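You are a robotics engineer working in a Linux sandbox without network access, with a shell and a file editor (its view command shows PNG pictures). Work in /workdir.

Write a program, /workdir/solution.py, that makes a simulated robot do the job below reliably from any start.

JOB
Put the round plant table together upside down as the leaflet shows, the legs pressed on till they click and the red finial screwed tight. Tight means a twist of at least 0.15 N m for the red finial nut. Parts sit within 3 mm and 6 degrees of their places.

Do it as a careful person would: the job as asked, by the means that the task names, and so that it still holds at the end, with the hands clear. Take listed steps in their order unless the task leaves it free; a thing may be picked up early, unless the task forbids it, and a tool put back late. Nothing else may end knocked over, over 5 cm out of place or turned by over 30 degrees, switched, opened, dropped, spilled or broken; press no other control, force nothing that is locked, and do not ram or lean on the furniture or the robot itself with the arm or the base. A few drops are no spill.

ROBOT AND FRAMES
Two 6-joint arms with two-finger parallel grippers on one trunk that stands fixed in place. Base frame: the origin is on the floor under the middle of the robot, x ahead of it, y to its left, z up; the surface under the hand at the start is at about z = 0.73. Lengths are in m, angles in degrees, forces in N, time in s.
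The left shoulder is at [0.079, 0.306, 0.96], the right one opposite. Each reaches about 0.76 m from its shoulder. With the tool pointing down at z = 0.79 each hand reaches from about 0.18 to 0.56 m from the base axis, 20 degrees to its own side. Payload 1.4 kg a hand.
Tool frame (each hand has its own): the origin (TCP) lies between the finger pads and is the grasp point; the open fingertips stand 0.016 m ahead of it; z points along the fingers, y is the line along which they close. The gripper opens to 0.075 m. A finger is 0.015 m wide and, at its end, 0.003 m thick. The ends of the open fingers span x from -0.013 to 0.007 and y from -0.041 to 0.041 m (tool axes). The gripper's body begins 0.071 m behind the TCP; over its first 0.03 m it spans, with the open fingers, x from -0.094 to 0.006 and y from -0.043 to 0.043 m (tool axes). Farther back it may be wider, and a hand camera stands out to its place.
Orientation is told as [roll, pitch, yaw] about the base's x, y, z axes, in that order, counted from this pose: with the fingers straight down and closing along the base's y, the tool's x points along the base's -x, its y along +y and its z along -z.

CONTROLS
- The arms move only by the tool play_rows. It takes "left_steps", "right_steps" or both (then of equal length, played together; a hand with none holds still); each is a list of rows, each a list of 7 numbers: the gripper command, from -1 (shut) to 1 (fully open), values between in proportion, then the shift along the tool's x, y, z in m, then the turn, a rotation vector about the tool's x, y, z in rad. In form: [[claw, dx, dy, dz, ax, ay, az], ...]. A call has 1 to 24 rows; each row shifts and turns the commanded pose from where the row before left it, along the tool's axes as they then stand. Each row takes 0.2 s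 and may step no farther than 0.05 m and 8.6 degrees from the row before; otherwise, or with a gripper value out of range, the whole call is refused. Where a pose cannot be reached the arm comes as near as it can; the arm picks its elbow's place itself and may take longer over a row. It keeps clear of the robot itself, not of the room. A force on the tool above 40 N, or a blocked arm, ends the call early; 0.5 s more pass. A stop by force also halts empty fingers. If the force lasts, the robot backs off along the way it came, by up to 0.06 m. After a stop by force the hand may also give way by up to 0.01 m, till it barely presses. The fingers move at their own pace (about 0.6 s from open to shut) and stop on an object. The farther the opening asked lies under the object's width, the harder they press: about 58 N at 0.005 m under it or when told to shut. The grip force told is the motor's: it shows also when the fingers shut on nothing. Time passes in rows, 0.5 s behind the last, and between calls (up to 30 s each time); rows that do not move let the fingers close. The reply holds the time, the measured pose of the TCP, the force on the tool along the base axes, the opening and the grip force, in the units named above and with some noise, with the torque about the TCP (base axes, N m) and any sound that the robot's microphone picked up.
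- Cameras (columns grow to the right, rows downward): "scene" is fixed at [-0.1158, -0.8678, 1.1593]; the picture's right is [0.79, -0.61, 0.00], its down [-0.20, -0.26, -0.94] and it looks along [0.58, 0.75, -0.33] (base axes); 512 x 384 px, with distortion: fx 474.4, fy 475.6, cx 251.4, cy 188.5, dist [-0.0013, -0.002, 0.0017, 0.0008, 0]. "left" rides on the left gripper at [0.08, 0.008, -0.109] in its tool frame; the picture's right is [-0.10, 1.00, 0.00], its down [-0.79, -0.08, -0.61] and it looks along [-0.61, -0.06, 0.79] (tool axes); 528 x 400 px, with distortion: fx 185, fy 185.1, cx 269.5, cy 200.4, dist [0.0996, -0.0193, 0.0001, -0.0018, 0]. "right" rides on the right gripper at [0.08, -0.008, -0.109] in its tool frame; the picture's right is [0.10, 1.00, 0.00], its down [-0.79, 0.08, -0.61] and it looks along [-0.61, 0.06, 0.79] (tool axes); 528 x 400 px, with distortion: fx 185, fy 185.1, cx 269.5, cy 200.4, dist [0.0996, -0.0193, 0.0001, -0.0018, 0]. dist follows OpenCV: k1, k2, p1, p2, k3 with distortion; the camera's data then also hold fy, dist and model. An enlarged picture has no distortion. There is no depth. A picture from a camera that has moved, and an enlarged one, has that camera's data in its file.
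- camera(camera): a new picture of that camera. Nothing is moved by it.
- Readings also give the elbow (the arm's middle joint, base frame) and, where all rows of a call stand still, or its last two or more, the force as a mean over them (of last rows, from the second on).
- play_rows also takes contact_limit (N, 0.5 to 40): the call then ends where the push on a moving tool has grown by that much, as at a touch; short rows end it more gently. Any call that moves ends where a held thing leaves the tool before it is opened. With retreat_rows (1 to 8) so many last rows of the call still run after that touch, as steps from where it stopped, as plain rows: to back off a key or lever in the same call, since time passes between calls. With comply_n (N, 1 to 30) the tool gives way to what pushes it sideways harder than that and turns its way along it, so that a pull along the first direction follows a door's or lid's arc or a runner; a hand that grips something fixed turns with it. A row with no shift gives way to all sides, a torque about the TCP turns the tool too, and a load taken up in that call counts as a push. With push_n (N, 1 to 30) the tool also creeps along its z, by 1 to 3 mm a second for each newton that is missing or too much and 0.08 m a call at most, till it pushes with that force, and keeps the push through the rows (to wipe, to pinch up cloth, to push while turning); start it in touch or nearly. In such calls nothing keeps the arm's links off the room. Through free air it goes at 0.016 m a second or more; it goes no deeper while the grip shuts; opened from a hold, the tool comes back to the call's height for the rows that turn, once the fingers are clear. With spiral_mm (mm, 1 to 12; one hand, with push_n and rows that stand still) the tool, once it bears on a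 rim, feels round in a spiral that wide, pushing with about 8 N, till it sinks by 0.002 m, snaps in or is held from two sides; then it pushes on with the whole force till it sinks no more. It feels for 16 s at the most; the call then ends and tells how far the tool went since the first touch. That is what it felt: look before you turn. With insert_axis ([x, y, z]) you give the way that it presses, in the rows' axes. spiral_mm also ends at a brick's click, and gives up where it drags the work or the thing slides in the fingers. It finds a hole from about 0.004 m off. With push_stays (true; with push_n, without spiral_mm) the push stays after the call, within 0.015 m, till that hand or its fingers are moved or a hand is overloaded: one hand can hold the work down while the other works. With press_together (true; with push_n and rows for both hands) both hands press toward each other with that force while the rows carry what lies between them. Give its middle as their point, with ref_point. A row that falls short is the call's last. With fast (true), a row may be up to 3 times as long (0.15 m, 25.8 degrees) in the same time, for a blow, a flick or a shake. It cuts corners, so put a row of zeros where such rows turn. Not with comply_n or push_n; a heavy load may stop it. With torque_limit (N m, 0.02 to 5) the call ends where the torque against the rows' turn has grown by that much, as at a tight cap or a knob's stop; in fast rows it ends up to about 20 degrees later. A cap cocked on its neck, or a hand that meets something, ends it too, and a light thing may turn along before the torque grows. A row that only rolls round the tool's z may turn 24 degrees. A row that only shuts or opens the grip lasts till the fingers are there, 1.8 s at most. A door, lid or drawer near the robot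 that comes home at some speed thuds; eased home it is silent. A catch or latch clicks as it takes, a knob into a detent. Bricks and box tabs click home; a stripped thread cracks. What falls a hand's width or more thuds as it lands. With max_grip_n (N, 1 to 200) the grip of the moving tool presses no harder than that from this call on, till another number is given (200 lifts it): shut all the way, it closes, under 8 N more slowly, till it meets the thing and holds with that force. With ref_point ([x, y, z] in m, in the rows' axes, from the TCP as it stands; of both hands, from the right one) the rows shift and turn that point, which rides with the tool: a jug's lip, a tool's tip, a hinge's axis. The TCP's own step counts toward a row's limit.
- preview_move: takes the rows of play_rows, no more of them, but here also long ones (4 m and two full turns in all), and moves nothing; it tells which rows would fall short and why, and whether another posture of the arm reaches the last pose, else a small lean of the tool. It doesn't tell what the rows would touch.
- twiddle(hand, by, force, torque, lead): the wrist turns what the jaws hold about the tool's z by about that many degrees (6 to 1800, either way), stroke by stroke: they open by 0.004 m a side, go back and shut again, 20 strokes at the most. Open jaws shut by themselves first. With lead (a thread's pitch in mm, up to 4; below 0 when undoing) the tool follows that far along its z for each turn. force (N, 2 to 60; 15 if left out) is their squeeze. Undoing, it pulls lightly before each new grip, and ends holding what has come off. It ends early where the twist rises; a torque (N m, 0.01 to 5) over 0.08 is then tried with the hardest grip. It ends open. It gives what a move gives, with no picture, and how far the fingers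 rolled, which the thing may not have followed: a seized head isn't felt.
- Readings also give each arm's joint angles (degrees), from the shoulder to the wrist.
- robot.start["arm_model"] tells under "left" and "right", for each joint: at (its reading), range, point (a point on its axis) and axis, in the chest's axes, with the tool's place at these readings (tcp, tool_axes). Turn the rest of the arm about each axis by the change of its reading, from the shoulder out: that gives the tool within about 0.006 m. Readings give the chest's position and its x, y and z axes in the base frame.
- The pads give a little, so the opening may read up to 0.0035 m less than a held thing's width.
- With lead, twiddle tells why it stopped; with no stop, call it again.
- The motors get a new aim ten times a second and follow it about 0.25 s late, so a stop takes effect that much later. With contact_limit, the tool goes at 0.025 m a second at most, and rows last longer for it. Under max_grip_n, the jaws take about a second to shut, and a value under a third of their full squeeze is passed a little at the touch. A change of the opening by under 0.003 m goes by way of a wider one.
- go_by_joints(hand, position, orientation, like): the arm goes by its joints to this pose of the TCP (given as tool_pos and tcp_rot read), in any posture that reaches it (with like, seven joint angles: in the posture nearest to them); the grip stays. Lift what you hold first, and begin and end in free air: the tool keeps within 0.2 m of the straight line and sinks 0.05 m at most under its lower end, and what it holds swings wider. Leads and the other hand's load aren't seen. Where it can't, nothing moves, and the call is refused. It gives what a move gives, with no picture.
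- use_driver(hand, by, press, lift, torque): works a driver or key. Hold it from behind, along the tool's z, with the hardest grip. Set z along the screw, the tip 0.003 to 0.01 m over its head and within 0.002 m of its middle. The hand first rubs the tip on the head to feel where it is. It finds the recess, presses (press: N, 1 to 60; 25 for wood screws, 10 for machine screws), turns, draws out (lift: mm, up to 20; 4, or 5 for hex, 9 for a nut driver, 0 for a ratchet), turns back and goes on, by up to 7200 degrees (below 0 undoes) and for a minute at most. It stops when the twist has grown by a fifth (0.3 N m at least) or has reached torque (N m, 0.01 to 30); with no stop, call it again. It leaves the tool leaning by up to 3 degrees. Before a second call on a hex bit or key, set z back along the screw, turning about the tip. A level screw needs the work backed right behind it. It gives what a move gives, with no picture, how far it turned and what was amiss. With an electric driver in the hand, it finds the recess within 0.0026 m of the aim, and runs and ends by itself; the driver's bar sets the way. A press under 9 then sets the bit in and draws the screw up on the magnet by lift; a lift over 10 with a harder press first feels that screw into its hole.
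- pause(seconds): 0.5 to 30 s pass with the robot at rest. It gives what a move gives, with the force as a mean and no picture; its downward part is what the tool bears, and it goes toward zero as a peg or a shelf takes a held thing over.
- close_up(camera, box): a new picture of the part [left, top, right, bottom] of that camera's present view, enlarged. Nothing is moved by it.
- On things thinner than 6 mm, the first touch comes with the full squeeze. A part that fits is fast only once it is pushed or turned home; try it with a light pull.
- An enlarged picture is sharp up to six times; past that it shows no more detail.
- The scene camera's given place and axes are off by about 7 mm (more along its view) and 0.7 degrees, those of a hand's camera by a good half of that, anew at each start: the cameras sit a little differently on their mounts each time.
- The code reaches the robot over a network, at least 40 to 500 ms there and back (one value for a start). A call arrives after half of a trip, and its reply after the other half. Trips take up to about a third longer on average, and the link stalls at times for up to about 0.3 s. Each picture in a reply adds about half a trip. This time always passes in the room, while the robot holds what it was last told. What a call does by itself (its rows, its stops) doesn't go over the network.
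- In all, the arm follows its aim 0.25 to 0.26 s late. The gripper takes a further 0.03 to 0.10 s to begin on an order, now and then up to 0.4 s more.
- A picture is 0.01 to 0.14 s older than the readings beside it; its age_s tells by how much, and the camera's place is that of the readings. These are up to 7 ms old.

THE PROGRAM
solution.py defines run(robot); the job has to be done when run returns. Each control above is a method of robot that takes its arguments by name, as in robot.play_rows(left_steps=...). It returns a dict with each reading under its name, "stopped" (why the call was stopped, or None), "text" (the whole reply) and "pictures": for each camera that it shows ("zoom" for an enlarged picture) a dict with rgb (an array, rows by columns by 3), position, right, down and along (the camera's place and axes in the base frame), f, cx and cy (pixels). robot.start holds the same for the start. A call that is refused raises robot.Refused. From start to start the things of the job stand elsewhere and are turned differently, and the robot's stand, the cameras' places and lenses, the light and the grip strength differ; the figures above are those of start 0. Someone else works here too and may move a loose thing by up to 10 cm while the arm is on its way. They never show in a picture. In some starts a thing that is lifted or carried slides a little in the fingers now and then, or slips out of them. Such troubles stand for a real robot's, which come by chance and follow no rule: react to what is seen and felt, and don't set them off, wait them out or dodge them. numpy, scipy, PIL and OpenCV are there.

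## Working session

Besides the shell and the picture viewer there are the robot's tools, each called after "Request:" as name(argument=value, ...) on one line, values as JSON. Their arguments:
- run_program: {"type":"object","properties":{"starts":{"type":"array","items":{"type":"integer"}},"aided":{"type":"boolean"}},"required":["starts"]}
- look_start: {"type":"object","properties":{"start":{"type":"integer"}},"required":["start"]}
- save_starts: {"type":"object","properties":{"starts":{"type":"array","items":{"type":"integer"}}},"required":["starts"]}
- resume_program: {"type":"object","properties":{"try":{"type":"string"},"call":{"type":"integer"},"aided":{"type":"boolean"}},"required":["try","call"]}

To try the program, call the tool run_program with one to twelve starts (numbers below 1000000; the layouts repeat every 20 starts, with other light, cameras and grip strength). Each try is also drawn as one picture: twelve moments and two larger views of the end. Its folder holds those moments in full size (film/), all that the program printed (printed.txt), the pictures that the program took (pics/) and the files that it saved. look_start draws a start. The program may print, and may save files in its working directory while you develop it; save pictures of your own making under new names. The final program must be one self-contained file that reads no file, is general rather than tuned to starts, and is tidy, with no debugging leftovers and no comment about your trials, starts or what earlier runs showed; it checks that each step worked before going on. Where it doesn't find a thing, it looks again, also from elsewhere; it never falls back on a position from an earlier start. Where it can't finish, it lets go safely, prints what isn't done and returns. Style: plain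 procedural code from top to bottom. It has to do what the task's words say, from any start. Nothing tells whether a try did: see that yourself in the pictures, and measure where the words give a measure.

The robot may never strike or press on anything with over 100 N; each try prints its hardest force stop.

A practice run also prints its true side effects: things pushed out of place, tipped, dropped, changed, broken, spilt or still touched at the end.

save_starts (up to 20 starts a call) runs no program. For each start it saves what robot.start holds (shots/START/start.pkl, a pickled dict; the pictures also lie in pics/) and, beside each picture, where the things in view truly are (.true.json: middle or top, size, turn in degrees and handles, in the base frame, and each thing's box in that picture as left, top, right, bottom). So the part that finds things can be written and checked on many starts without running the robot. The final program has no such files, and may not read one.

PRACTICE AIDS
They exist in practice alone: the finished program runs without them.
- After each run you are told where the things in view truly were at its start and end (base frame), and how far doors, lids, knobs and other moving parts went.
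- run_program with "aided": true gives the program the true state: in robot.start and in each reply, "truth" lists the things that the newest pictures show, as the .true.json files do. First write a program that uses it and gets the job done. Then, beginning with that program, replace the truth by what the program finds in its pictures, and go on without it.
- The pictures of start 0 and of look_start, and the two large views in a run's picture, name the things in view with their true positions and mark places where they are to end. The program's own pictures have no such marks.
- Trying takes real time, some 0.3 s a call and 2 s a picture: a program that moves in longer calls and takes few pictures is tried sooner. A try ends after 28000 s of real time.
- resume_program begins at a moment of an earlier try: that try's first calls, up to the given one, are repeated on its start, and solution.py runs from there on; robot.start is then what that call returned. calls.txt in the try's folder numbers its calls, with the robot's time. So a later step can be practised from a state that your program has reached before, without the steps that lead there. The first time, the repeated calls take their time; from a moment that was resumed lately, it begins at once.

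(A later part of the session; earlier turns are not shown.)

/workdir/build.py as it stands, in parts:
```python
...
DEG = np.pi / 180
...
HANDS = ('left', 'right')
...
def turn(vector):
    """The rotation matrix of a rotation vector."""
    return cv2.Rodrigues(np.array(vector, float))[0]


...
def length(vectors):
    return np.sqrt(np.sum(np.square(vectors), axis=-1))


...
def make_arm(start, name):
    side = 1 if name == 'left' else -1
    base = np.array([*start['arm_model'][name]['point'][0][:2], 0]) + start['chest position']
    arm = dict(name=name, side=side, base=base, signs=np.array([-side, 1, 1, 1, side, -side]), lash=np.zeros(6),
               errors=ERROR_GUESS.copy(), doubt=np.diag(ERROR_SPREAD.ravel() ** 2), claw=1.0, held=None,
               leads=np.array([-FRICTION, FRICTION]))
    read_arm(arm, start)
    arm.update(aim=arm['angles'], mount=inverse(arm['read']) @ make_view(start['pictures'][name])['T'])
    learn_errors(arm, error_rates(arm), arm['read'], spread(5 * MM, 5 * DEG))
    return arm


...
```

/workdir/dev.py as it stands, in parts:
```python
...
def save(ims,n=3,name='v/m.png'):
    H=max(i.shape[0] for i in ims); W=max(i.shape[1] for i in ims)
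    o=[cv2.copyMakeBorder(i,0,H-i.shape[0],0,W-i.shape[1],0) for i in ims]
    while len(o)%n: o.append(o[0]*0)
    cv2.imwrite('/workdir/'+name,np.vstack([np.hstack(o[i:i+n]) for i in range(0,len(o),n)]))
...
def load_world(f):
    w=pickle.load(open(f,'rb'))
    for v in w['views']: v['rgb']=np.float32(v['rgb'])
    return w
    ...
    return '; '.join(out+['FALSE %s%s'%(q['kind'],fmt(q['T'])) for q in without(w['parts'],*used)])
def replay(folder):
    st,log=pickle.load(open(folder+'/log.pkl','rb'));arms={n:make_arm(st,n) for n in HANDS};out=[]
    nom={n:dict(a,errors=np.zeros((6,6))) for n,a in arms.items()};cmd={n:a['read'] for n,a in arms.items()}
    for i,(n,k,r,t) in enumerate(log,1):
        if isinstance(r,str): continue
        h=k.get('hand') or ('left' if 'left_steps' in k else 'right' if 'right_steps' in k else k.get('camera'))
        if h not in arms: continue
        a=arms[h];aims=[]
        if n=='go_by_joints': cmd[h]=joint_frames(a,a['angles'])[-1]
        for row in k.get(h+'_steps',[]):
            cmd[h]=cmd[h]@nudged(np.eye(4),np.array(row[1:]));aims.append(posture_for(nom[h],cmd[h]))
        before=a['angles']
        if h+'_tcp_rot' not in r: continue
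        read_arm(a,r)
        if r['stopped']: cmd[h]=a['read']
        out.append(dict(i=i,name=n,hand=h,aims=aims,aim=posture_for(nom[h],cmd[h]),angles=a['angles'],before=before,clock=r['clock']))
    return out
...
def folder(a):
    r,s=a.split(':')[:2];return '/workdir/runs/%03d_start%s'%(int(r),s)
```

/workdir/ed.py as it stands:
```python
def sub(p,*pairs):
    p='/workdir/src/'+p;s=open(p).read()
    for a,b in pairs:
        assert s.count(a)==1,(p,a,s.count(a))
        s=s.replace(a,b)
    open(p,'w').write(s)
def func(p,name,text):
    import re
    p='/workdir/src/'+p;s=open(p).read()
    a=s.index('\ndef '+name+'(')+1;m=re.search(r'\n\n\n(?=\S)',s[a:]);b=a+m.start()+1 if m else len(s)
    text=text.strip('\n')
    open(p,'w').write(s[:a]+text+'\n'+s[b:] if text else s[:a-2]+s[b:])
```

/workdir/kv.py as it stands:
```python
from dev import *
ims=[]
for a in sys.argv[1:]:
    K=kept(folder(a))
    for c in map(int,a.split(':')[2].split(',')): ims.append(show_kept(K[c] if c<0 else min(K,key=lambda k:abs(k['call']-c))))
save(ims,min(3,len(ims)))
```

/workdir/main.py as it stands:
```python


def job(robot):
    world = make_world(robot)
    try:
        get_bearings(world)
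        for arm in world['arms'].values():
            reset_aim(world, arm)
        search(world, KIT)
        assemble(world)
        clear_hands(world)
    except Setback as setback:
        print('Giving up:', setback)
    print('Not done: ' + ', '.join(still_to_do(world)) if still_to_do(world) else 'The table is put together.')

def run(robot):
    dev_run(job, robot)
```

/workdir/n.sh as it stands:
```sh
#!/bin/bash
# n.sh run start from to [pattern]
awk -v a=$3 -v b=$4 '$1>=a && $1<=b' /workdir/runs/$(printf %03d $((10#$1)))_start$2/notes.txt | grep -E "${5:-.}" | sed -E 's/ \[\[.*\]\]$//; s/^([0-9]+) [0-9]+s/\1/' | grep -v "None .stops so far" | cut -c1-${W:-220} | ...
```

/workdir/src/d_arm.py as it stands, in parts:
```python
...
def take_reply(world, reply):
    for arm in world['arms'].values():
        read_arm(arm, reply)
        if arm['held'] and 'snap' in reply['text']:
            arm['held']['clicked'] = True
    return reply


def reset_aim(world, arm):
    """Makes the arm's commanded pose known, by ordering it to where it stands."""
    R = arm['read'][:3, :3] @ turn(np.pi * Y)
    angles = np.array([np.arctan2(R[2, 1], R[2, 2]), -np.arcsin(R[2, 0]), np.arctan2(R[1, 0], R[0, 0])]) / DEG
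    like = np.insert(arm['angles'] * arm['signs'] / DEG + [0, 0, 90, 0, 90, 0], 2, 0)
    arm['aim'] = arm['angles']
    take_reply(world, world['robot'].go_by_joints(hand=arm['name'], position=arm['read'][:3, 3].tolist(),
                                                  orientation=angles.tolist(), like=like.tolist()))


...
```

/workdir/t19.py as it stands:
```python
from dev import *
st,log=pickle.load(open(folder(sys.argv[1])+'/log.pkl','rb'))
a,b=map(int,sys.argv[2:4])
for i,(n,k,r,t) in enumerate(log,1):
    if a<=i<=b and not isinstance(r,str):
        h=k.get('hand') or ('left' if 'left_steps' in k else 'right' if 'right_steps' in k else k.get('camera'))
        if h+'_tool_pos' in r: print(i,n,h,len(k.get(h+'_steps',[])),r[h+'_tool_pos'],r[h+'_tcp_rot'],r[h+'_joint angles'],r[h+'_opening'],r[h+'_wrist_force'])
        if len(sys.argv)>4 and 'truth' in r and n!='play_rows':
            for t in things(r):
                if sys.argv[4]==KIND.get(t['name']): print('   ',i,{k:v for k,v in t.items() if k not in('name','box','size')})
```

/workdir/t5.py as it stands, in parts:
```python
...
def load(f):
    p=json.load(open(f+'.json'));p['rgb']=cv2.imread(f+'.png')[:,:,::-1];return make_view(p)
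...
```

```bash
cd /workdir && export OMP_NUM_THREADS=1; python3 t19.py 023:98 473 480 | cut -c1-170; python3 t19.py 023:98 658 663 | cut -c1-170; grep -E "^(4[67].|65.|66.) .*plan" runs/023_start98/notes.txt | cut -c1-200; grep leaflet runs/023_start*/notes.txt | cut -c10-; ls runs/023_start98/world*; python3 kv.py 023:98:470,655,670
```

```text
473 play_rows left 1 [0.321, 0.2158, 0.7776] [0.1, -31.5, 60.4] [28.2, 18.9, 0.0, 134.8, 25.5, 121.5, 88.5] 0.0407 [0.3, -0.5, 1.1]
474 play_rows left 1 [0.3208, 0.2159, 0.7777] [0.2, -31.5, 60.3] [28.2, 18.9, 0.0, 134.8, 25.6, 121.5, 88.4] 0.0407 [-1.9, 0.6, -1.2]
475 play_rows left 1 [0.3217, 0.2163, 0.778] [0.0, -31.4, 60.4] [28.0, 18.9, 0.0, 134.8, 25.4, 121.4, 88.2] 0.0407 [1.8, -1.2, -0.7]
476 play_rows left 8 [0.3239, 0.2256, 0.7569] [0.2, -31.4, 60.5] [26.1, 22.7, 0.0, 136.5, 19.0, 121.4, 86.2] 0.0407 [-1.2, -0.1, 2.5]
477 play_rows left 1 [0.3243, 0.226, 0.7571] [0.4, -31.2, 59.9] [25.8, 22.6, 0.0, 136.5, 18.8, 121.1, 85.2] 0.0405 [-1.4, -1.6, 2.1]
478 play_rows left 1 [0.3245, 0.2261, 0.757] [0.4, -30.7, 59.8] [25.5, 22.6, 0.0, 136.5, 18.7, 120.7, 84.8] 0.0405 [-1.1, -2.4, 3.9]
479 play_rows left 1 [0.3246, 0.2261, 0.757] [0.4, -30.7, 60.0] [25.4, 22.5, 0.0, 136.5, 18.7, 120.6, 84.9] 0.0405 [-1.2, -1.8, 4.2]
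480 play_rows left 1 [0.322, 0.2256, 0.7576] [0.9, -30.7, 59.5] [25.8, 22.5, 0.0, 136.4, 19.5, 120.6, 85.2] 0.0407 [1.5, 0.2, -2.2]
658 play_rows left 1 [0.3246, 0.2397, 0.7808] [-1.5, -7.3, -104.4] [17.6, 18.9, 0.0, 131.8, 30.4, 82.7, -87.0] 0.0407 [-0.7, 0.6, 0.0]
659 play_rows left 1 [0.3254, 0.2399, 0.7807] [-1.4, -7.3, -104.4] [17.5, 18.9, 0.0, 131.8, 30.3, 82.7, -87.1] 0.0407 [0.0, 0.0, -0.1]
660 play_rows left 8 [0.3214, 0.2358, 0.7594] [-1.8, -7.0, -104.2] [18.7, 22.8, 0.0, 133.2, 25.3, 82.9, -85.7] 0.0407 [0.2, 0.9, 0.9]
661 play_rows left 1 [0.3217, 0.2364, 0.7589] [-1.7, -7.1, -104.1] [18.5, 22.9, 0.0, 133.3, 24.9, 82.8, -85.8] 0.0407 [-0.6, 0.1, 1.7]
662 play_rows left 1 [0.321, 0.2371, 0.7572] [-2.0, -7.1, -104.0] [18.4, 23.3, 0.0, 133.3, 24.9, 82.8, -85.8] 0.0407 [-0.6, 0.5, 1.8]
663 play_rows left 1 [0.3216, 0.2358, 0.7579] [-1.6, -5.5, -104.3] [19.6, 23.2, 0.0, 133.3, 24.6, 84.3, -84.8] 0.0407 [0.2, 0.7, 1.2]
467 808s plan foot 2.38 4 [[left 29 1.14] [left 30 1.25]]
651 1079s plan foot 2.08 2 [[left 7 1.04] [left 7 1.05]]
666 1106s plan foot 2.08 2 [[left 7 1.04] [left 7 1.05]]
start80/notes.txt:2 0s leaflet <191.7 43.1 2.1 yaw -3.8 tilt 0.2> 0.841 1
start83/notes.txt:2 0s leaflet <230.2 20.0 2.4 yaw -0.5 tilt 0.1> 0.884 1
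start84/notes.txt:2 0s leaflet <207.5 -3.9 3.1 yaw 2.7 tilt 0.2> 0.885 1
start86/notes.txt:2 0s leaflet <232.9 88.5 2.7 yaw -0.1 tilt 0.2> 0.882 2
start87/notes.txt:2 0s leaflet <213.1 -58.1 2.7 yaw -1.6 tilt 0.2> 0.848 2
start89/notes.txt:2 0s leaflet <232.4 17.7 2.8 yaw -3.2 tilt 0.2> 0.781 1
start90/notes.txt:2 0s leaflet <221.0 -3.2 2.5 yaw 1.5 tilt 0.2> 0.866 1
start91/notes.txt:2 0s leaflet <222.2 -68.3 2.2 yaw -2.5 tilt 0.3> 0.906 3
start92/notes.txt:2 0s leaflet <224.6 70.8 3.3 yaw 2.4 tilt 0.1> 0.9 7
start98/notes.txt:4 0s leaflet <226.7 31.6 1.8 yaw -5.9 tilt 0.7> 0.624 15
runs/023_start98/world_115.pkl
runs/023_start98/world_149.pkl
runs/023_start98/world_174.pkl
runs/023_start98/world_201.pkl
runs/023_start98/world_226.pkl
runs/023_start98/world_251.pkl
runs/023_start98/world_280.pkl
runs/023_start98/world_30.pkl
runs/023_start98/world_305.pkl
runs/023_start98/world_333.pkl
runs/023_start98/world_412.pkl
runs/023_start98/world_467.pkl
runs/023_start98/world_482.pkl
runs/023_start98/world_592.pkl
runs/023_start98/world_60.pkl
runs/023_start98/world_629.pkl
runs/023_start98/world_651.pkl
runs/023_start98/world_666.pkl
runs/023_start98/world_680.pkl
runs/023_start98/world_806.pkl
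runs/023_start98/world_87.pkl
```

View /workdir/v/m.png

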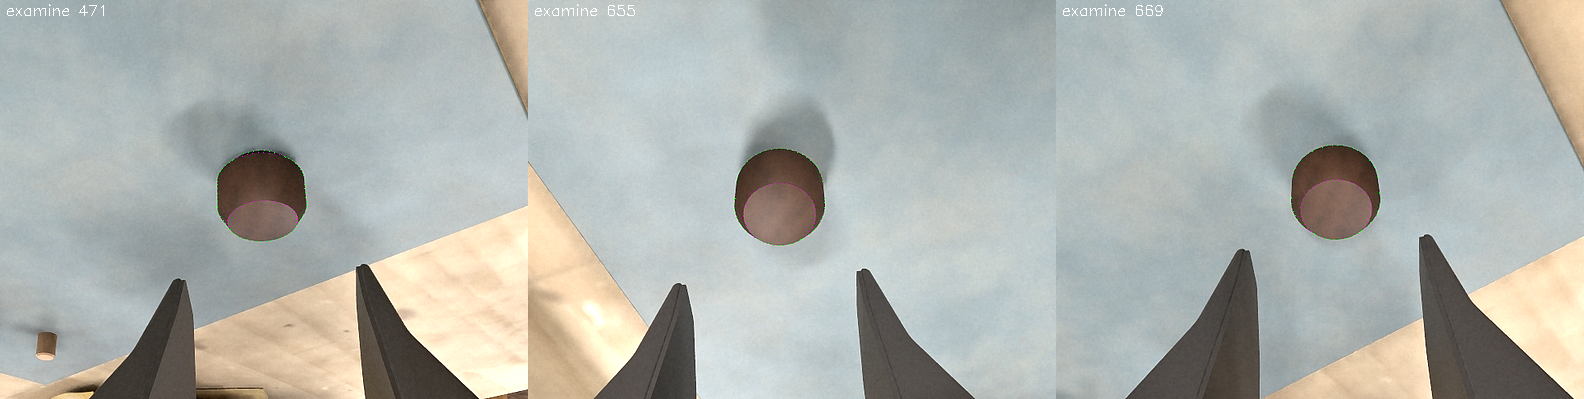

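```bash
cd /workdir && export OMP_NUM_THREADS=1; grep -E "^(47[2-9]|65[6-9]|66[0-3]) .*home" runs/023_start98/notes.txt | cut -c1-140; cat > t46.py <<'EOF'
from dev import *
a,b=map(int,sys.argv[2:4])
for r in replay(folder(sys.argv[1])):
    if a<=r['i']<=b and r['aims']:
        print(r['i'],len(r['aims']),'moved',((r['angles']-r['before'])/DEG).round(2),'lead',((r['aim']-r['angles'])/DEG).round(2))
        if len(sys.argv)>4 and len(r['aims'])>1:
            for x in r['aims']: print('      ',((x-r['before'])/DEG).round(2))
EOF
python3 t46.py 023:98 472 479 v;  python3 t46.py 023:98 656 663; python3 - <<'EOF'
from dev import *
for c in (305,467,651): print(load_world('runs/023_start98/world_%d.pkl'%c)['arms']['left']['leads']/DEG)
EOF
```

```text
472 819s   home 0 (-4.9 -0.8 1.8) 2.76 [[-0.619 -0.071 -0.567  2.272  0.003 -0.731]]
473 820s   home 1 (-4.9 -0.6 1.7) 2.78 [[-0.568 -0.044 -0.579  2.283 -0.005 -0.721]]
474 821s   home 2 (-5.0 -0.5 1.8) 2.84 [[-0.566 -0.053 -0.599  2.346 -0.007 -0.642]]
475 822s   home 3 (-4.2 0.0 2.0) 2.38 [[-0.354 -0.11  -0.598  2.191 -0.053 -0.423]]
476 824s   home 0 (-7.6 -0.3 0.2) 3.06 [[-0.73  -0.102  0.01   2.011  0.028 -1.074]]
477 826s   home 1 (-7.2 0.4 0.4) 2.88 [[-0.451 -0.177  0.016  1.809 -0.161 -0.121]]
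478 826s   home 2 (-7.0 0.4 0.2) 2.82 [[-0.151 -0.211 -0.001  1.709 -0.604  0.296]]
479 827s   home 3 (-7.0 0.4 0.2) 2.8 [[-0.089 -0.227 -0.002  1.718 -0.679  0.227]]
656 1094s   home 0 (-4.7 -0.5 2.9) 3.11 [[-0.17  -0.477 -0.274  1.811 -0.292 -0.231]]
657 1095s   home 1 (-4.2 -0.6 0.9) 2.71 [[-0.167 -0.037 -0.263  1.382 -0.315 -0.021]]
658 1096s   home 2 (-4.1 -0.4 1.1) 2.65 [[-0.14  -0.056 -0.297  1.452 -0.272 -0.029]]
659 1097s   home 3 (-3.5 -0.5 1.1) 2.27 [[-0.126 -0.025 -0.328  1.349 -0.274  0.06 ]]
660 1099s   home 0 (-6.1 -0.6 1.6) 2.63 [[-0.428 -0.247 -0.166  1.748 -0.115 -0.527]]
661 1100s   home 1 (-6.0 -0.7 1.0) 2.49 [[-0.397 -0.214 -0.029  1.441 -0.18  -0.471]]
662 1101s   home 2 (-6.8 -0.4 -0.6) 2.77 [[-0.381  0.197 -0.073  1.392 -0.186 -0.456]]
663 1102s   home 3 (-5.9 -0.4 -0.1) 2.39 [[-1.322  0.165 -0.041  1.07   1.329 -1.401]]
472 5 moved [ 2.68  6.18  2.69 -9.86  0.99  3.12] lead [ 0.5   1.03  1.3  -2.67  1.05  1.05]
       [ 0.85  2.66  1.96 -4.53  1.38  1.11]
       [ 1.79  4.06  2.6  -6.73  1.55  2.43]
       [ 2.49  5.63  3.29 -9.62  1.8   3.3 ]
       [  3.18   7.2    3.99 -12.52   2.04   4.17]
       [  3.18   7.2    3.99 -12.52   2.04   4.17]
473 1 moved [ 0.05  0.03 -0.01  0.01 -0.02  0.01] lead [ 0.76  0.77  0.79 -2.08  0.86  1.  ]
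474 1 moved [ 0.   -0.01 -0.02  0.08 -0.    0.08] lead [ 0.77  0.63  0.66 -2.17  0.72  0.94]
475 1 moved [ 0.21 -0.08  0.   -0.18 -0.09  0.22] lead [ 0.55  0.59  0.54 -1.92  0.7   0.7 ]
476 8 moved [ 1.95  3.86  1.68 -6.43 -0.    2.02] lead [ 1.01  1.05  0.94 -2.72 -0.29  1.64]
       [ 0.83  1.18  0.87 -2.71  0.68  1.07]
       [ 1.12  1.77  1.21 -3.49  0.66  1.44]
       [ 1.4   2.36  1.54 -4.28  0.64  1.81]
       [ 1.68  2.96  1.87 -5.07  0.62  2.18]
       [ 2.11  3.61  2.12 -6.43  0.32  2.67]
       [ 2.54  4.26  2.37 -7.79  0.01  3.17]
       [ 2.96  4.91  2.62 -9.14 -0.29  3.66]
       [ 2.96  4.91  2.62 -9.14 -0.29  3.66]
477 1 moved [ 0.28 -0.1   0.01 -0.2  -0.28  0.95] lead [ 1.08  0.9   0.72 -2.82 -0.35  1.06]
478 1 moved [ 0.3  -0.05 -0.01 -0.1  -0.44  0.42] lead [ 0.99  0.75  0.6  -2.75 -0.39  0.87]
479 1 moved [ 0.06 -0.02 -0.    0.01 -0.07 -0.11] lead [ 1.07  0.61  0.49 -2.75 -0.57  1.11]
656 5 moved [-0.28  5.26  3.48 -8.47 -0.71  0.18] lead [ 0.53  1.19  1.17 -2.28  0.01  1.02]
657 1 moved [ 0.01  0.44  0.01 -0.43 -0.02  0.21] lead [ 0.73  1.3   0.89 -1.99  0.09  0.91]
658 1 moved [ 0.17 -0.02 -0.04  0.09  0.06 -0.01] lead [ 0.62  0.9   0.8  -1.96  0.06  0.97]
659 1 moved [ 0.09  0.03 -0.03 -0.12 -0.    0.09] lead [ 0.66  0.63  0.73 -1.75  0.1   0.85]
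660 8 moved [-1.21  3.9   1.37 -5.02  0.22 -1.39] lead [ 0.52  1.27  1.19 -2.49  0.7   0.61]
661 1 moved [ 0.2   0.03  0.14 -0.31 -0.09  0.09] lead [ 0.71  1.53  0.77 -2.2   0.63  1.22]
662 1 moved [ 0.1   0.41 -0.05 -0.05 -0.01  0.02] lead [ 0.83  1.18  0.7  -2.32  0.51  1.28]
663 1 moved [-1.19 -0.05  0.04 -0.32  1.55 -0.99] lead [ 0.4   0.92  0.57 -2.2   0.82  0.37]
[[-0.23 -0.97 -0.5  -0.89 -0.36 -0.29]
 [ 0.33  0.69  1.03  0.4   0.34  0.58]]
[[-0.2  -0.63 -0.47 -1.   -0.28 -0.29]
 [ 0.4   1.24  0.71  0.46  0.84  0.7 ]]
[[-0.18 -0.96 -0.15 -0.97 -0.25 -0.07]
 [ 0.34  1.05  1.07  0.46  0.66  0.69]]
```

```bash
cd /workdir && export OMP_NUM_THREADS=1; cat > t47.py <<'EOF'
from dev import *
import matplotlib; matplotlib.use('Agg'); import matplotlib.pyplot as plt
fig,ax=plt.subplots(2,3,figsize=(16,9))
for f in sorted(glob.glob('runs/02[23]_*')):
    R=[r for r in replay(f) if len(r['aims'])>=4 and length(r['aims'][-1]-r['aims'][-2])<1e-5]
    for j in range(6):
        Q=[r for r in R if abs(r['aims'][-2][j]-r['aims'][-3][j])>0.3*DEG]
        ax.flat[j].plot([r['angles'][j]/DEG for r in Q],[np.clip((r['aim']-r['angles'])[j]/DEG,-4,4) for r in Q],'kx' if f.endswith('98') else '.',ms=4);ax.flat[j].grid(True)
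plt.tight_layout();plt.savefig('v/m.png',dpi=80)
EOF
python3 t47.py
```

```text
Traceback (most recent call last):
  File "/workdir/t47.py", line 2, in <module>
    import matplotlib; matplotlib.use('Agg'); import matplotlib.pyplot as plt
    ^^^^^^^^^^^^^^^^^
ModuleNotFoundError: No module named 'matplotlib'
```

View /workdir/v/m.png

```text
The path /workdir/v/m.png does not exist. Please provide a valid path.
```

```bash
cd /workdir && export OMP_NUM_THREADS=1; cat > t47.py <<'EOF'
from dev import *
ims=[np.full((400,500,3),255,np.uint8) for _ in range(6)]
for im in ims:
    for y in range(0,400,50): im[y]=200 if y!=200 else 0
    for x in range(10,500,60): im[:,x]=200 if x!=250 else 0
rng=np.random.default_rng(0)
for f in sorted(glob.glob('runs/02[23]_*')):
    R=[r for r in replay(f) if len(r['aims'])>=4 and length(r['aims'][-1]-r['aims'][-2])<1e-5];col=(0,0,0) if f.endswith('98') else tuple(map(int,rng.integers(60,255,3)))
    for j in range(6):
        for r in R:
            if abs(r['aims'][-2][j]-r['aims'][-3][j])>0.3*DEG:
                cv2.circle(ims[j],(int(250+2*r['angles'][j]/DEG),int(200-50*np.clip((r['aim']-r['angles'])[j]/DEG,-3.9,3.9))),1+f.endswith('98'),col,-1)
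save(ims)
EOF
python3 t47.py
```

```text
(no output)
```

View /workdir/v/m.png

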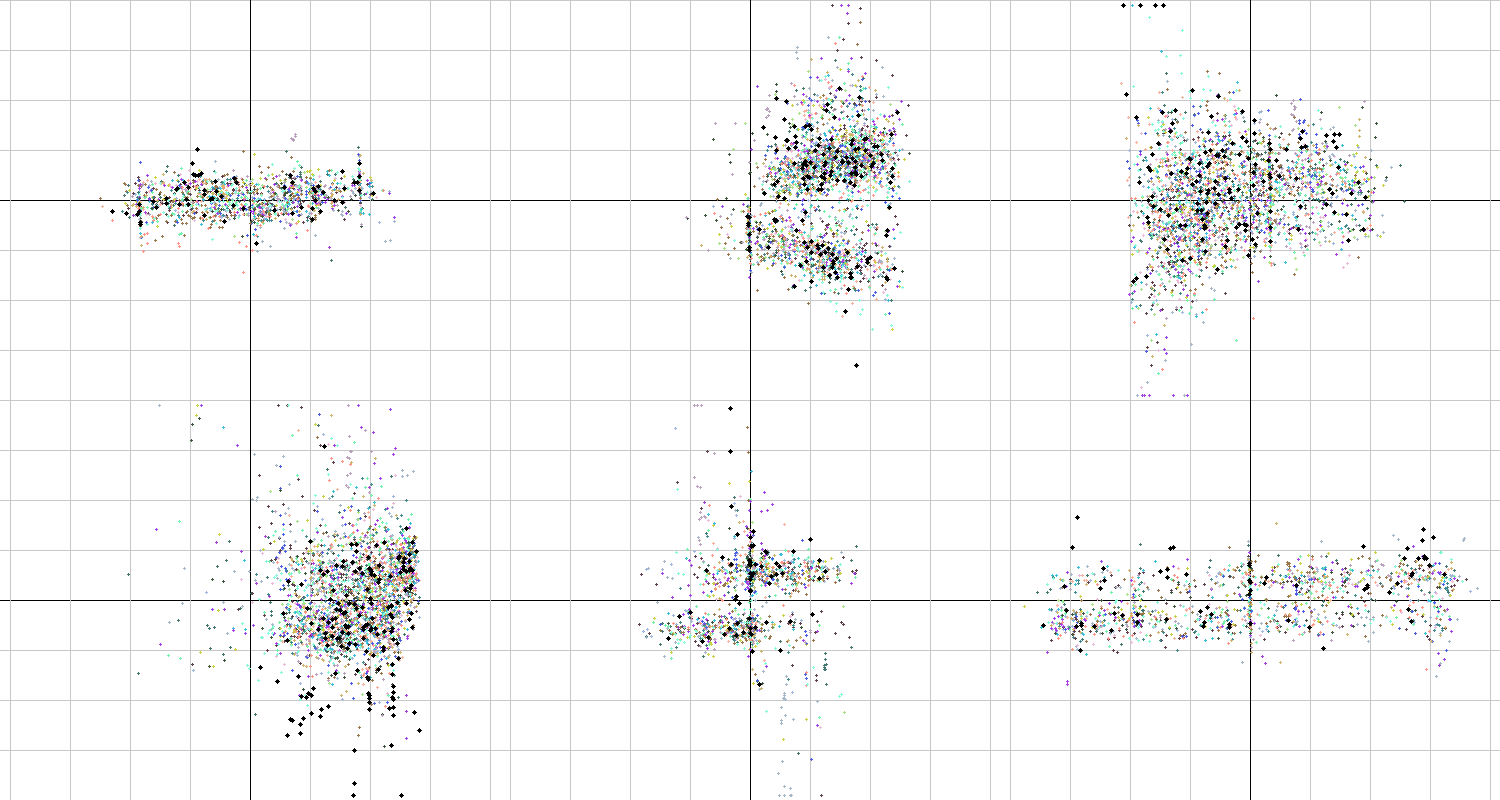

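```bash
cd /workdir && export OMP_NUM_THREADS=1; python3 - <<'EOF'
from dev import *
R=[r for r in replay(folder('023:98')) if len(r['aims'])>=4 and length(r['aims'][-1]-r['aims'][-2])<1e-5 and r['hand']=='left']
for r in R[::2]:
    if r['i']<700: print(r['i'],(r['angles']/DEG).round(0),np.sign(r['aims'][-2]-r['aims'][-3]).astype(int),((r['aim']-r['angles'])/DEG).round(1))
EOF
grep TEXT runs/023_start98/notes.txt | cut -c1-200 | head
```

```text
10 [-35.  37. -24.  67.  13. -56.] [-1  1 -1 -1  1 -1] [-0.1  0.4 -0.2 -1.   0.7 -0.3]
20 [-23.  22.  25.  19. -24.  57.] [ 1 -1  1 -1 -1  1] [ 0.2 -1.7  1.2 -0.8 -0.8  0.2]
31 [55. -1. 10. 80.  0. -0.] [ 1 -1 -1  1  1  1] [ 0.2 -0.5 -0.5  0.6  0.5  0.4]
154 [-17.  28.   2.  49.  38. -75.] [ 1  1  1 -1  1  1] [ 0.2  0.7  0.6 -0.5  0.4  0.2]
158 [-14.  28.  -2.  53.  37. -72.] [ 1 -1 -1  1 -1  1] [ 0.1 -1.2 -0.6  0.6 -0.4  0.1]
170 [-47.  54. -40.  37.  -6.   8.] [-1  1  1  1  1  1] [-0.3  1.   1.4  3.1 -0.2 -0.3]
175 [ -7.  36. -22.  74. -22.  81.] [1 1 1 1 1 1] [ 0.4  0.3  0.9 -0.1  0.6  0.5]
180 [-10.  38. -14.  62. -21.  78.] [-1  1  1 -1  1 -1] [-0.3  0.6  1.  -1.1  0.7 -0.5]
185 [-56.  59. -62.  74. -14.  30.] [-1  1 -1  1  1 -1] [-0.3 -1.2  2.1 -1.2  0.8 -0.6]
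197 [-56.  53. -44.  61. -13.  29.] [-1  1  1  1  1  1] [-0.2  0.5  1.8  0.5  0.7 -0.2]
202 [-23.  25.  -5.  49.  10. -23.] [ 1 -1  1 -1  1 -1] [ 0.1 -1.3  0.9 -1.   0.3 -0.5]
206 [-22.  32.  -3.  39.   9. -22.] [ 1  1  1 -1 -1  1] [ 0.2  0.7  0.8 -0.9 -0.3  0.4]
210 [-42.  52. -51.  71.  15. -42.] [-1  1 -1  1  1 -1] [-0.1  0.3 -0.  -0.1  0.7 -0.4]
222 [-42.  51. -39.  60.  15. -41.] [-1 -1 -1 -1 -1 -1] [ 0.   2.1  2.4  0.6 -1.   0.4]
227 [-36.  46. -39.  81.   8.  97.] [ 1 -1  1  1 -1  1] [ 0.2 -1.5  1.5 -0.3 -0.5  0.5]
233 [-35.  48. -29.  70.   8.  98.] [ 1  1  1 -1 -1  1] [ 0.4  0.1  2.2 -2.2 -0.4  0.7]
247 [-41.  39. -16.  67.  -6. -88.] [-1  1  1  1  1  1] [-0.   1.9  2.1 -0.9  1.3  0.2]
252 [55. -1. 10. 81.  0. -0.] [ 1 -1  1 -1  1  1] [ 0.5 -0.3  1.  -1.4  0.2  0.7]
417 [ 20.  13.  58.  14. -35.  77.] [-1  1  1 -1 -1 -1] [ 0.5  2.   0.1 -1.6 -0.6  0.8]
426 [ 17.   7.  57.  17. -35.  72.] [-1 -1 -1  1  1 -1] [ 0.6  0.1 -0.6 -0.3 -0.   0.4]
431 [-31.  34.  26.  24. -37.  79.] [ 1  1  1 -1  1  1] [ 0.7  1.1  1.  -1.5  0.8  0.9]
469 [-31.  13.  42.  35.  30. -92.] [-1  1  1 -1  1 -1] [-0.1  1.3  1.3 -2.3  1.2 -0.2]
476 [-26.  23.  46.  19.  31. -86.] [ 1  1  1 -1 -1  1] [ 1.   1.   0.9 -2.7 -0.3  1.6]
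483 [-27.  51. -17.  32.  20. -40.] [ 1  1 -1 -1 -1  1] [ 0.5  1.2 -0.1 -1.8 -0.4  1. ]
488 [-25.  62. -25.  28.  20. -38.] [ 1  1 -1 -1 -1  1] [ 0.6  1.1  0.5 -1.7 -0.4  1. ]
493 [-62.  51. -55.  71.  22. -45.] [-1  1 -1  1  1  1] [-0.3 -1.5  5.6 -2.9  1.   0.6]
517 [-62.  47. -40.  60.  22. -45.] [1 1 1 1 1 1] [ 0.1 -1.6  4.  -1.9  0.7  0.5]
545 [-63.  46. -40.  60.  22. -45.] [1 1 1 1 1 1] [-0.  -1.6  3.4 -2.1  0.8  0.4]
568 [-62.  47. -40.  60.  21. -45.] [1 1 1 1 1 1] [ 0.1 -2.1  4.1 -2.2  0.8  0.4]
591 [-62.  46. -39.  59.  22. -45.] [1 1 1 1 1 1] [ 0.  -1.8  3.4 -1.5  0.8  0.5]
593 [-32.  33.  18.  39. -30.  87.] [-1  1  1  1 -1  1] [ 0.   1.   1.  -0.4 -0.3  0.8]
653 [-17.  13.  38.  39.  -7.  87.] [-1  1  1 -1 -1  1] [ 0.4  1.   1.3 -2.1  0.1  1.4]
660 [-19.  23.  43.  25.  -7.  86.] [-1  1  1 -1  1 -1] [ 0.5  1.3  1.2 -2.5  0.7  0.6]
667 [-12.  14.  39.  36.   8. -73.] [ 1  1  1 -1  1 -1] [ 0.9  0.8  0.9 -2.   1.   0.6]
674 [-12.  23.  44.  21.   9. -72.] [ 1  1  1 -1  1  1] [ 0.9  1.2  1.1 -2.4  0.9  1.4]
681 [-17.  11.  41.  35.  -5.  57.] [-1 -1  1 -1 -1  1] [ 0.4 -0.   1.1 -2.1 -0.1  1.1]
688 [-18.  22.  45.  20.  -6.  56.] [-1  1  1 -1 -1 -1] [ 0.5  1.5  0.8 -2.4  0.2  0.4]
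695 [-48.  44. -43.  82.   2. -19.] [-1  1 -1  1  1 -1] [-0.  -1.5  4.5 -2.3  1.1 -0.3]
169 272s TEXT play_rows None [heard: snap]
197 313s TEXT play_rows None [heard: snap]
222 348s TEXT play_rows None [heard: snap]
247 388s TEXT play_rows None [heard: snap]
405 711s TEXT play_rows stopped in row 7 (right hand): the torque grew by the amount asked; the commanded pose is now the measured one [stopped in row 7 (right hand): the torque grew by the amount ask
```

```bash
cd /workdir && export OMP_NUM_THREADS=1; python3 - <<'EOF'
from dev import *
st,log=pickle.load(open(folder('023:98')+'/log.pkl','rb'))
for r in replay(folder('023:98')):
    if 181<=r['i']<=200 and r['aims']: print(r['i'],len(r['aims']),(r['angles']/DEG).round(1),(r['aims'][-1]/DEG).round(1),((r['aim']-r['angles'])/DEG).round(1))
    if r['i']==185: print(np.array(r['aims'])[-6:]/DEG)
print(log[184][2]['text'])
print([ (j,) for j in st['arm_model']['left']['range']])
EOF
grep -E "^(18[4-9]|19.) .*home" runs/023_start98/notes.txt | cut -c1-140;
```

```text
181 1 [ -9.7  38.8 -13.7  61.9 -21.5  78.7] [ -9.8  39.4 -13.2  61.3 -21.   79.2] [-0.1  0.5  0.6 -0.6  0.4  0.5]
182 1 [ -9.7  38.8 -13.7  61.8 -21.5  78.7] [ -9.8  39.4 -13.2  61.3 -21.   79.2] [-0.1  0.5  0.6 -0.6  0.4  0.5]
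183 6 [ -9.7  37.7 -21.   70.3 -21.3  78.8] [ -9.8  36.2 -21.3  70.7 -21.2  79.1] [-0.  -1.5 -0.3  0.5  0.1  0.3]
185 15 [-56.1  58.5 -61.6  74.3 -13.5  29.6] [-56.4  57.4 -59.5  73.1 -12.7  29. ] [-0.3 -1.2  2.1 -1.2  0.8 -0.6]
[[-39.64  48.7  -49.79  69.39 -17.24  40.15]
 [-43.83  50.86 -52.21  70.32 -16.09  37.37]
 [-48.02  53.03 -54.63  71.25 -14.95  34.59]
 [-52.21  55.19 -57.06  72.17 -13.81  31.81]
 [-56.4   57.35 -59.48  73.1  -12.67  29.02]
 [-56.4   57.35 -59.48  73.1  -12.67  29.02]]
187 2 [-56.8  56.5 -53.4  68.1 -12.6  28.1] [-57.1  53.7 -51.4  66.2 -12.2  27.7] [-0.3 -2.7  2.  -1.9  0.5 -0.4]
188 1 [-56.9  56.5 -54.3  68.1 -12.7  28. ] [-57.2  54.2 -52.6  66.7 -12.3  27.8] [-0.4 -2.2  1.7 -1.4  0.4 -0.2]
190 1 [-56.5  56.9 -53.9  67.6 -12.7  29.1] [-56.2  57.3 -53.5  67.4 -12.5  29.4] [ 0.3  0.4  0.5 -0.2  0.3  0.3]
191 1 [-56.1  56.8 -53.8  67.7 -12.7  29.1] [-55.9  54.8 -52.7  67.4 -12.6  29.3] [ 0.2 -2.   1.1 -0.3  0.2  0.2]
192 1 [-56.1  56.7 -55.2  68.9 -12.7  28.5] [-56.   54.9 -53.1  67.5 -12.6  28. ] [ 0.1 -1.8  2.1 -1.4  0.1 -0.5]
193 1 [-56.1  58.1 -57.4  69.8 -12.7  28.3] [-56.   57.9 -56.   68.3 -12.7  28.2] [ 0.1 -0.2  1.5 -1.5  0.  -0.1]
194 1 [-56.1  59.2 -59.2  71.1 -12.8  28.7] [-56.1  57.8 -56.   69.1 -12.7  28.9] [ 0.1 -1.5  3.2 -2.   0.1  0.2]
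195 7 [-55.9  52.9 -46.2  62.5 -13.3  29. ] [-55.8  52.8 -45.5  62.4 -13.6  29.3] [ 0.1 -0.2  0.7 -0.1 -0.3  0.4]
196 19 [-56.2  55.2 -47.5  63.3 -12.9  29.3] [-56.3  55.  -47.7  64.4 -12.4  29.4] [-0.1 -0.3 -0.2  1.1  0.4  0.1]
197 5 [-56.4  53.5 -43.6  60.6 -12.8  29. ] [-56.6  54.  -41.9  61.1 -12.1  28.8] [-0.2  0.5  1.8  0.5  0.7 -0.2]
198 1 [-56.4  53.6 -43.9  60.7 -12.8  29. ] [-56.5  52.9 -43.3  60.3 -12.8  29. ] [-0.1 -0.7  0.7 -0.4 -0.   0. ]
199 1 [-56.3  53.5 -43.9  60.7 -12.8  29. ] [-56.5  52.9 -43.3  60.3 -12.8  29. ] [-0.2 -0.6  0.7 -0.4 -0.  -0. ]
200 8 [-54.6  49.4 -49.7  70.9 -13.3  30.7] [-54.3  47.7 -49.1  70.8 -14.   31. ] [ 0.3 -1.8  0.6 -0.1 -0.7  0.3]
clock: 296.9
left_tool_pos: [0.3394, -0.1481, 0.9308]
left_tcp_rot: [-2.1, -22.9, -87.5]
left_wrist_force: [0.6, -1.9, 0.8]
left_ft_torque: [-0.02, 0.02, -0.07]
left_opening: 0.0227
left_grip_force: 54.1
left_joint angles: [56.1, 58.5, 0.0, 28.4, 74.3, 76.5, -29.6]
left_elbow: [0.197, 0.096, 1.098]
right_tool_pos: [0.1889, -0.4849, 1.0018]
right_tcp_rot: [0.1, -0.6, -55.3]
right_wrist_force: [1.0, -1.4, -0.5]
right_ft_torque: [-0.04, -0.03, 0.01]
right_opening: 0.0262
right_grip_force: 0.0
right_joint angles: [-55.2, -1.0, 0.0, 100.5, 79.8, 89.9, 0.1]
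right_elbow: [0.069, -0.3131, 1.2241]
left joints allow a turn about the tool's z of: [90.0, -20.0]
chest position: [-0.0002, 0.0002, 0.96]
chest axes: [[1.0, 0.0, 0.0], [0.0, 1.0, 0.0], [0.0, 0.0, 1.0]]
[([-148.0, 173.0],), ([-88.0, 118.0],), ([0.0, 0.0],), ([2.0, 175.0],), ([-88.0, 88.0],), ([2.0, 178.0],), ([-118.0, 118.0],)]
187 298s   home 0 (-1.3 5.4 -6.6) 2.15 [[ 0.133  1.457 -1.47   1.368  0.154 -0.112]]
188 299s   home 1 (0.2 1.1 -2.6) 0.708 [[ 0.031  1.465 -2.275  1.374  0.13  -0.199]]
189 299s   home 0 (-4.4 -2.6 2.1) 7.43 [[-0.579  1.335 -3.089  1.965  0.3   -0.905]]
190 301s   home 1 (-2.2 -2.6 -2.6) 5.47 [[-0.527  1.688 -2.706  1.402  0.288  0.064]]
191 302s   home 2 (0.7 0.3 -2.2) 1.85 [[-0.09   1.57  -2.568  1.479  0.285  0.052]]
192 303s   home 3 (-0.0 0.0 4.2) 2.68 [[-0.089  1.525 -3.914  2.642  0.28  -0.397]]
193 304s   home 4 (1.1 -2.1 3.0) 2.15 [[-0.09   2.835 -6.14   3.509  0.281 -0.673]]
194 304s   home 5 (0.1 -0.5 0.4) 0.722 [[-0.089  3.999 -7.876  4.759  0.235 -0.392]]
```

```bash
cd /workdir && export OMP_NUM_THREADS=1; python3 - <<'EOF'
from dev import *
for f in sorted(glob.glob('runs/02[23]_*')):
    st,log=pickle.load(open(f+'/log.pkl','rb'))
    A=replay(f)
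    stops=[(r['i'],r['hand']) for r in A if log[r['i']-1][2]['stopped']]
    if not stops: continue
    i,h=stops[0];o=HANDS[h=='left']
    R=[r for r in A if len(r['aims'])>=4 and length(r['aims'][-1]-r['aims'][-2])<1e-5 and r['hand']==o and r['angles'][2]>-35*DEG]
    last=[r for r in A if r['hand']==o and r['i']<i and r['aims']]
    def bias(Q):
        L=np.array([(r['aim']-r['angles'])/DEG for r in Q]);S=np.array([np.sign(r['aims'][-2]-r['aims'][-3]) for r in Q])
        return np.array([(np.median(L[S[:,j]>0,j])+np.median(L[S[:,j]<0,j]))/2 for j in range(6)])
    b,a=[r for r in R if r['i']<i],[r for r in R if r['i']>i]
    if len(a)>8 and len(b)>8: print(f[5:],'lead at stop',((last[-1]['aim']-last[-1]['angles'])/DEG).round(1),'bias change',(bias(a)-bias(b)).round(1))
EOF
```

```text
022_start61 lead at stop [ 0.4 -0.6  1.  -0.1  0.4 -0.1] bias change [ 0.1  0.2  0.5 -0.5  0.1  0. ]
022_start62 lead at stop [ 0.3 -0.1  0.3  0.5  0.5 -0.3] bias change [ 0.4  0.1 -0.1  0.2  0.2 -0. ]
022_start65 lead at stop [ 0.4 -0.8  0.   0.2  0.3 -0.5] bias change [-0.1  0.1  0.4 -0.3 -0.1 -0.3]
022_start68 lead at stop [ 0.1 -0.2 -0.1  0.4  0.2 -0.6] bias change [ 0.1  0.2 -0.4  0.3 -0.2  0. ]
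022_start73 lead at stop [ 0.6 -0.6  0.3  0.7  0.4  0.1] bias change [-0.  -0.2  0.5  0.2 -0.2 -0.1]
022_start74 lead at stop [-0.1 -0.4  0.1  0.6 -0.8  0.8] bias change [ 0.   0.2 -0.   0.1  0.2  0.3]
022_start75 lead at stop [-0.2 -0.9 -0.   1.2  0.8 -0.6] bias change [-0.1  0.1 -0.3  0.7  0.1 -0.3]
022_start76 lead at stop [-0.2 -0.7  0.7 -0.3  0.6  0.1] bias change [-0.1  0.2  0.2 -0.3 -0.   0.1]
023_start80 lead at stop [ 0.9 -0.4  0.7  0.1  0.2  0.1] bias change [ 0.5 -0.3  0.4  0.2  0.  -0.1]
023_start83 lead at stop [ 0.3 -0.9  0.5  0.4 -0.5 -0.3] bias change [ 0.1 -0.1 -0.5  0.8 -0.  -0.8]
023_start86 lead at stop [ 0.4 -0.7  0.1  1.1  0.8 -0.5] bias change [ 0.2 -0.   0.2  0.3 -0.1 -0.1]
023_start90 lead at stop [ 0.2 -0.6  0.6  0.  -0.5 -0.5] bias change [ 0.1  0.2 -0.4 -0.  -0.1  0.1]
023_start91 lead at stop [ 0.2 -1.3  0.5  0.6 -0.6  0.4] bias change [-0.5 -0.2 -0.2  0.3  0.2 -0.5]
023_start92 lead at stop [ 0.8 -0.7  0.7  0.5  0.3  0.4] bias change [-0.1 -0.4  0.7  0.  -0.1 -0.1]
023_start98 lead at stop [ 0.5 -0.3  1.  -1.4  0.2  0.7] bias change [ 0.4  0.7  0.3 -1.1  0.3  0.7]
```

```bash
cd /workdir && export OMP_NUM_THREADS=1; sed -i "s/^def replay(folder):/def replay(folder,both=True):/; s/        if r\['stopped'\]: cmd\[h\]=a\['read'\]/        if r['stopped']: cmd.update({o:tool(r,o) for o in HANDS if both or o==h})/" dev.py; python3 - <<'EOF'
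from dev import *
for f in sorted(glob.glob('runs/02[23]_*')):
  st,log=pickle.load(open(f+'/log.pkl','rb'));out=[]
  for both in (False,True):
    A=replay(f,both)
    stops=[(r['i'],r['hand']) for r in A if log[r['i']-1][2]['stopped']]
    if not stops: continue
    i,h=stops[0];o=HANDS[h=='left']
    R=[r for r in A if len(r['aims'])>=4 and length(r['aims'][-1]-r['aims'][-2])<1e-5 and r['hand']==o and r['angles'][2]>-35*DEG]
    def bias(Q):
        L=np.array([(r['aim']-r['angles'])/DEG for r in Q]);S=np.array([np.sign(r['aims'][-2]-r['aims'][-3]) for r in Q])
        return np.array([(np.median(L[S[:,j]>0,j])+np.median(L[S[:,j]<0,j]))/2 for j in range(6)])
    b,a=[r for r in R if r['i']<i],[r for r in R if r['i']>i]
    if len(a)>8 and len(b)>8: out.append(round(float(length(bias(a)-bias(b))),2))
  if out: print(f[5:],out,end='; ')
EOF
```

```text
022_start61 [0.75, 0.22]; 022_start62 [0.49, 0.31]; 022_start65 [0.61, 0.45]; 022_start68 [0.59, 0.32]; 022_start73 [0.65, 0.4]; 022_start74 [0.45, 0.16]; 022_start75 [0.82, 0.56]; 022_start76 [0.39, 0.35]; 023_start80 [0.76, 0.39]; 023_start83 [1.22, 0.3]; 023_start86 [0.37, 0.29]; 023_start90 [0.49, 0.22]; 023_start91 [0.88, 0.37]; 023_start92 [0.85, 0.55]; 023_start98 [1.59, 0.42]; 
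```

```bash
cd /workdir && export OMP_NUM_THREADS=1; python3 - <<'EOF'
from ed import *
func('d_arm.py','reset_aim','''def reset_aims(world):
    """Makes the arms' commanded poses known, at the start and after any stop, by ordering them to where they stand."""
    robot = world['robot']
    for arm in world['arms'].values():
        R = arm['read'][:3, :3] @ turn(np.pi * Y)
        angles = np.array([np.arctan2(R[2, 1], R[2, 2]), -np.arcsin(R[2, 0]), np.arctan2(R[1, 0], R[0, 0])]) / DEG
        like = np.insert(arm['angles'] * arm['signs'] / DEG + [0, 0, 90, 0, 90, 0], 2, 0)
        arm['aim'] = arm['angles']
        with suppress(robot.Refused):
            take_reply(world, robot.go_by_joints(hand=arm['name'], position=arm['read'][:3, 3].tolist(),
                                                 orientation=angles.tolist(), like=like.tolist()))
''')
sub('d_arm.py',("            reset_aim(world, arm)\n","            reset_aims(world)\n"))
s=open('main.py').read().replace("""        for arm in world['arms'].values():
            reset_aim(world, arm)
""","        reset_aims(world)\n");open('main.py','w').write(s)
EOF
grep -n reset_aim rs.sh *.py | grep -v -E "^(solution|build|m[0-9]|e[0-9])" | head; grep -E "^(39|40|41|119|120|121) .*(TEXT|plan)" runs/023_start90/notes.txt | cut -c1-520; python3 t19.py 023:90 38 41 | cut -c1-150; echo; W=170 ./n.sh 023 86 255 295 'plan|press|grip \[|final|TEXT' | head -30
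```

```text
main.py:7:        reset_aims(world)
40 65s TEXT play_rows None [right hand out of reach, approached as far as the arm can: row 8 (row 8: the arm would meet the robot's body; short by 0.005 m and 1.0 degrees)]
41 66s plan rail 2 2 [[right 0 1] [right 0 1]]
119 171s plan rail 2.02 2 [[right 4 1] [right 7 1.01]]
120 176s TEXT play_rows None [right hand out of reach, approached as far as the arm can: row 17 (row 17: the arm would meet the robot's body; short by 0.003 m and 1.0 degrees)]
121 177s plan rail 2.67 2 [[right 7 8 0 0 1.67] [right 0 1]]
39 play_rows left 17 [0.1875, 0.4855, 1.0009] [-0.1, -0.2, 54.9] [-55.4, -0.8, 0.0, 100.6, 80.0, 89.9, -0.5] 0.0196 [1.5, 0.7, 0.9]
40 play_rows right 9 [0.2236, -0.3363, 0.8244] [5.7, 1.7, -37.7] [-22.4, -1.3, 0.0, 144.8, 36.6, 84.0, 15.4] 0.0246 [0.7, -0.5, -0.4]
41 go_by_joints right 0 [0.2234, -0.3359, 0.8245] [5.9, 1.9, -37.9] [-22.5, -1.2, 0.0, 144.8, 36.7, 83.8, 15.4] 0.0246 [-0.9, 0.3, 0.8]

255 press 10 (-0.0 -0.0 -1.0) [(6.6 -3.8 29.8)] (4.4 -2.0 9.1)
260 grip [-0.0 -0.0 0.1|0.04 0.07 -0.02] 0.897 [0.894] 109 22.6
268 press 10 (-0.0 -0.0 -1.0) [(7.4 -7.6 28.8)] (-6.2 5.9 7.0)
273 grip [0.1 -0.0 -0.1|0.26 1.48 -0.12] 0.914 [0.934] 113 22.6
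281 press 10 (-0.0 -0.0 -1.0) [(7.5 -7.3 29.4)] (-4.5 2.1 3.3)
286 grip [-0.0 -0.0 0.2|0.07 1.37 -0.03] 0.897 [0.903] 118 22.6
294 press 10 (-0.0 -0.0 -1.0) [(8.6 -3.7 29.4)] (4.3 -0.3 8.3)
295 plan leg 1.16 1
```

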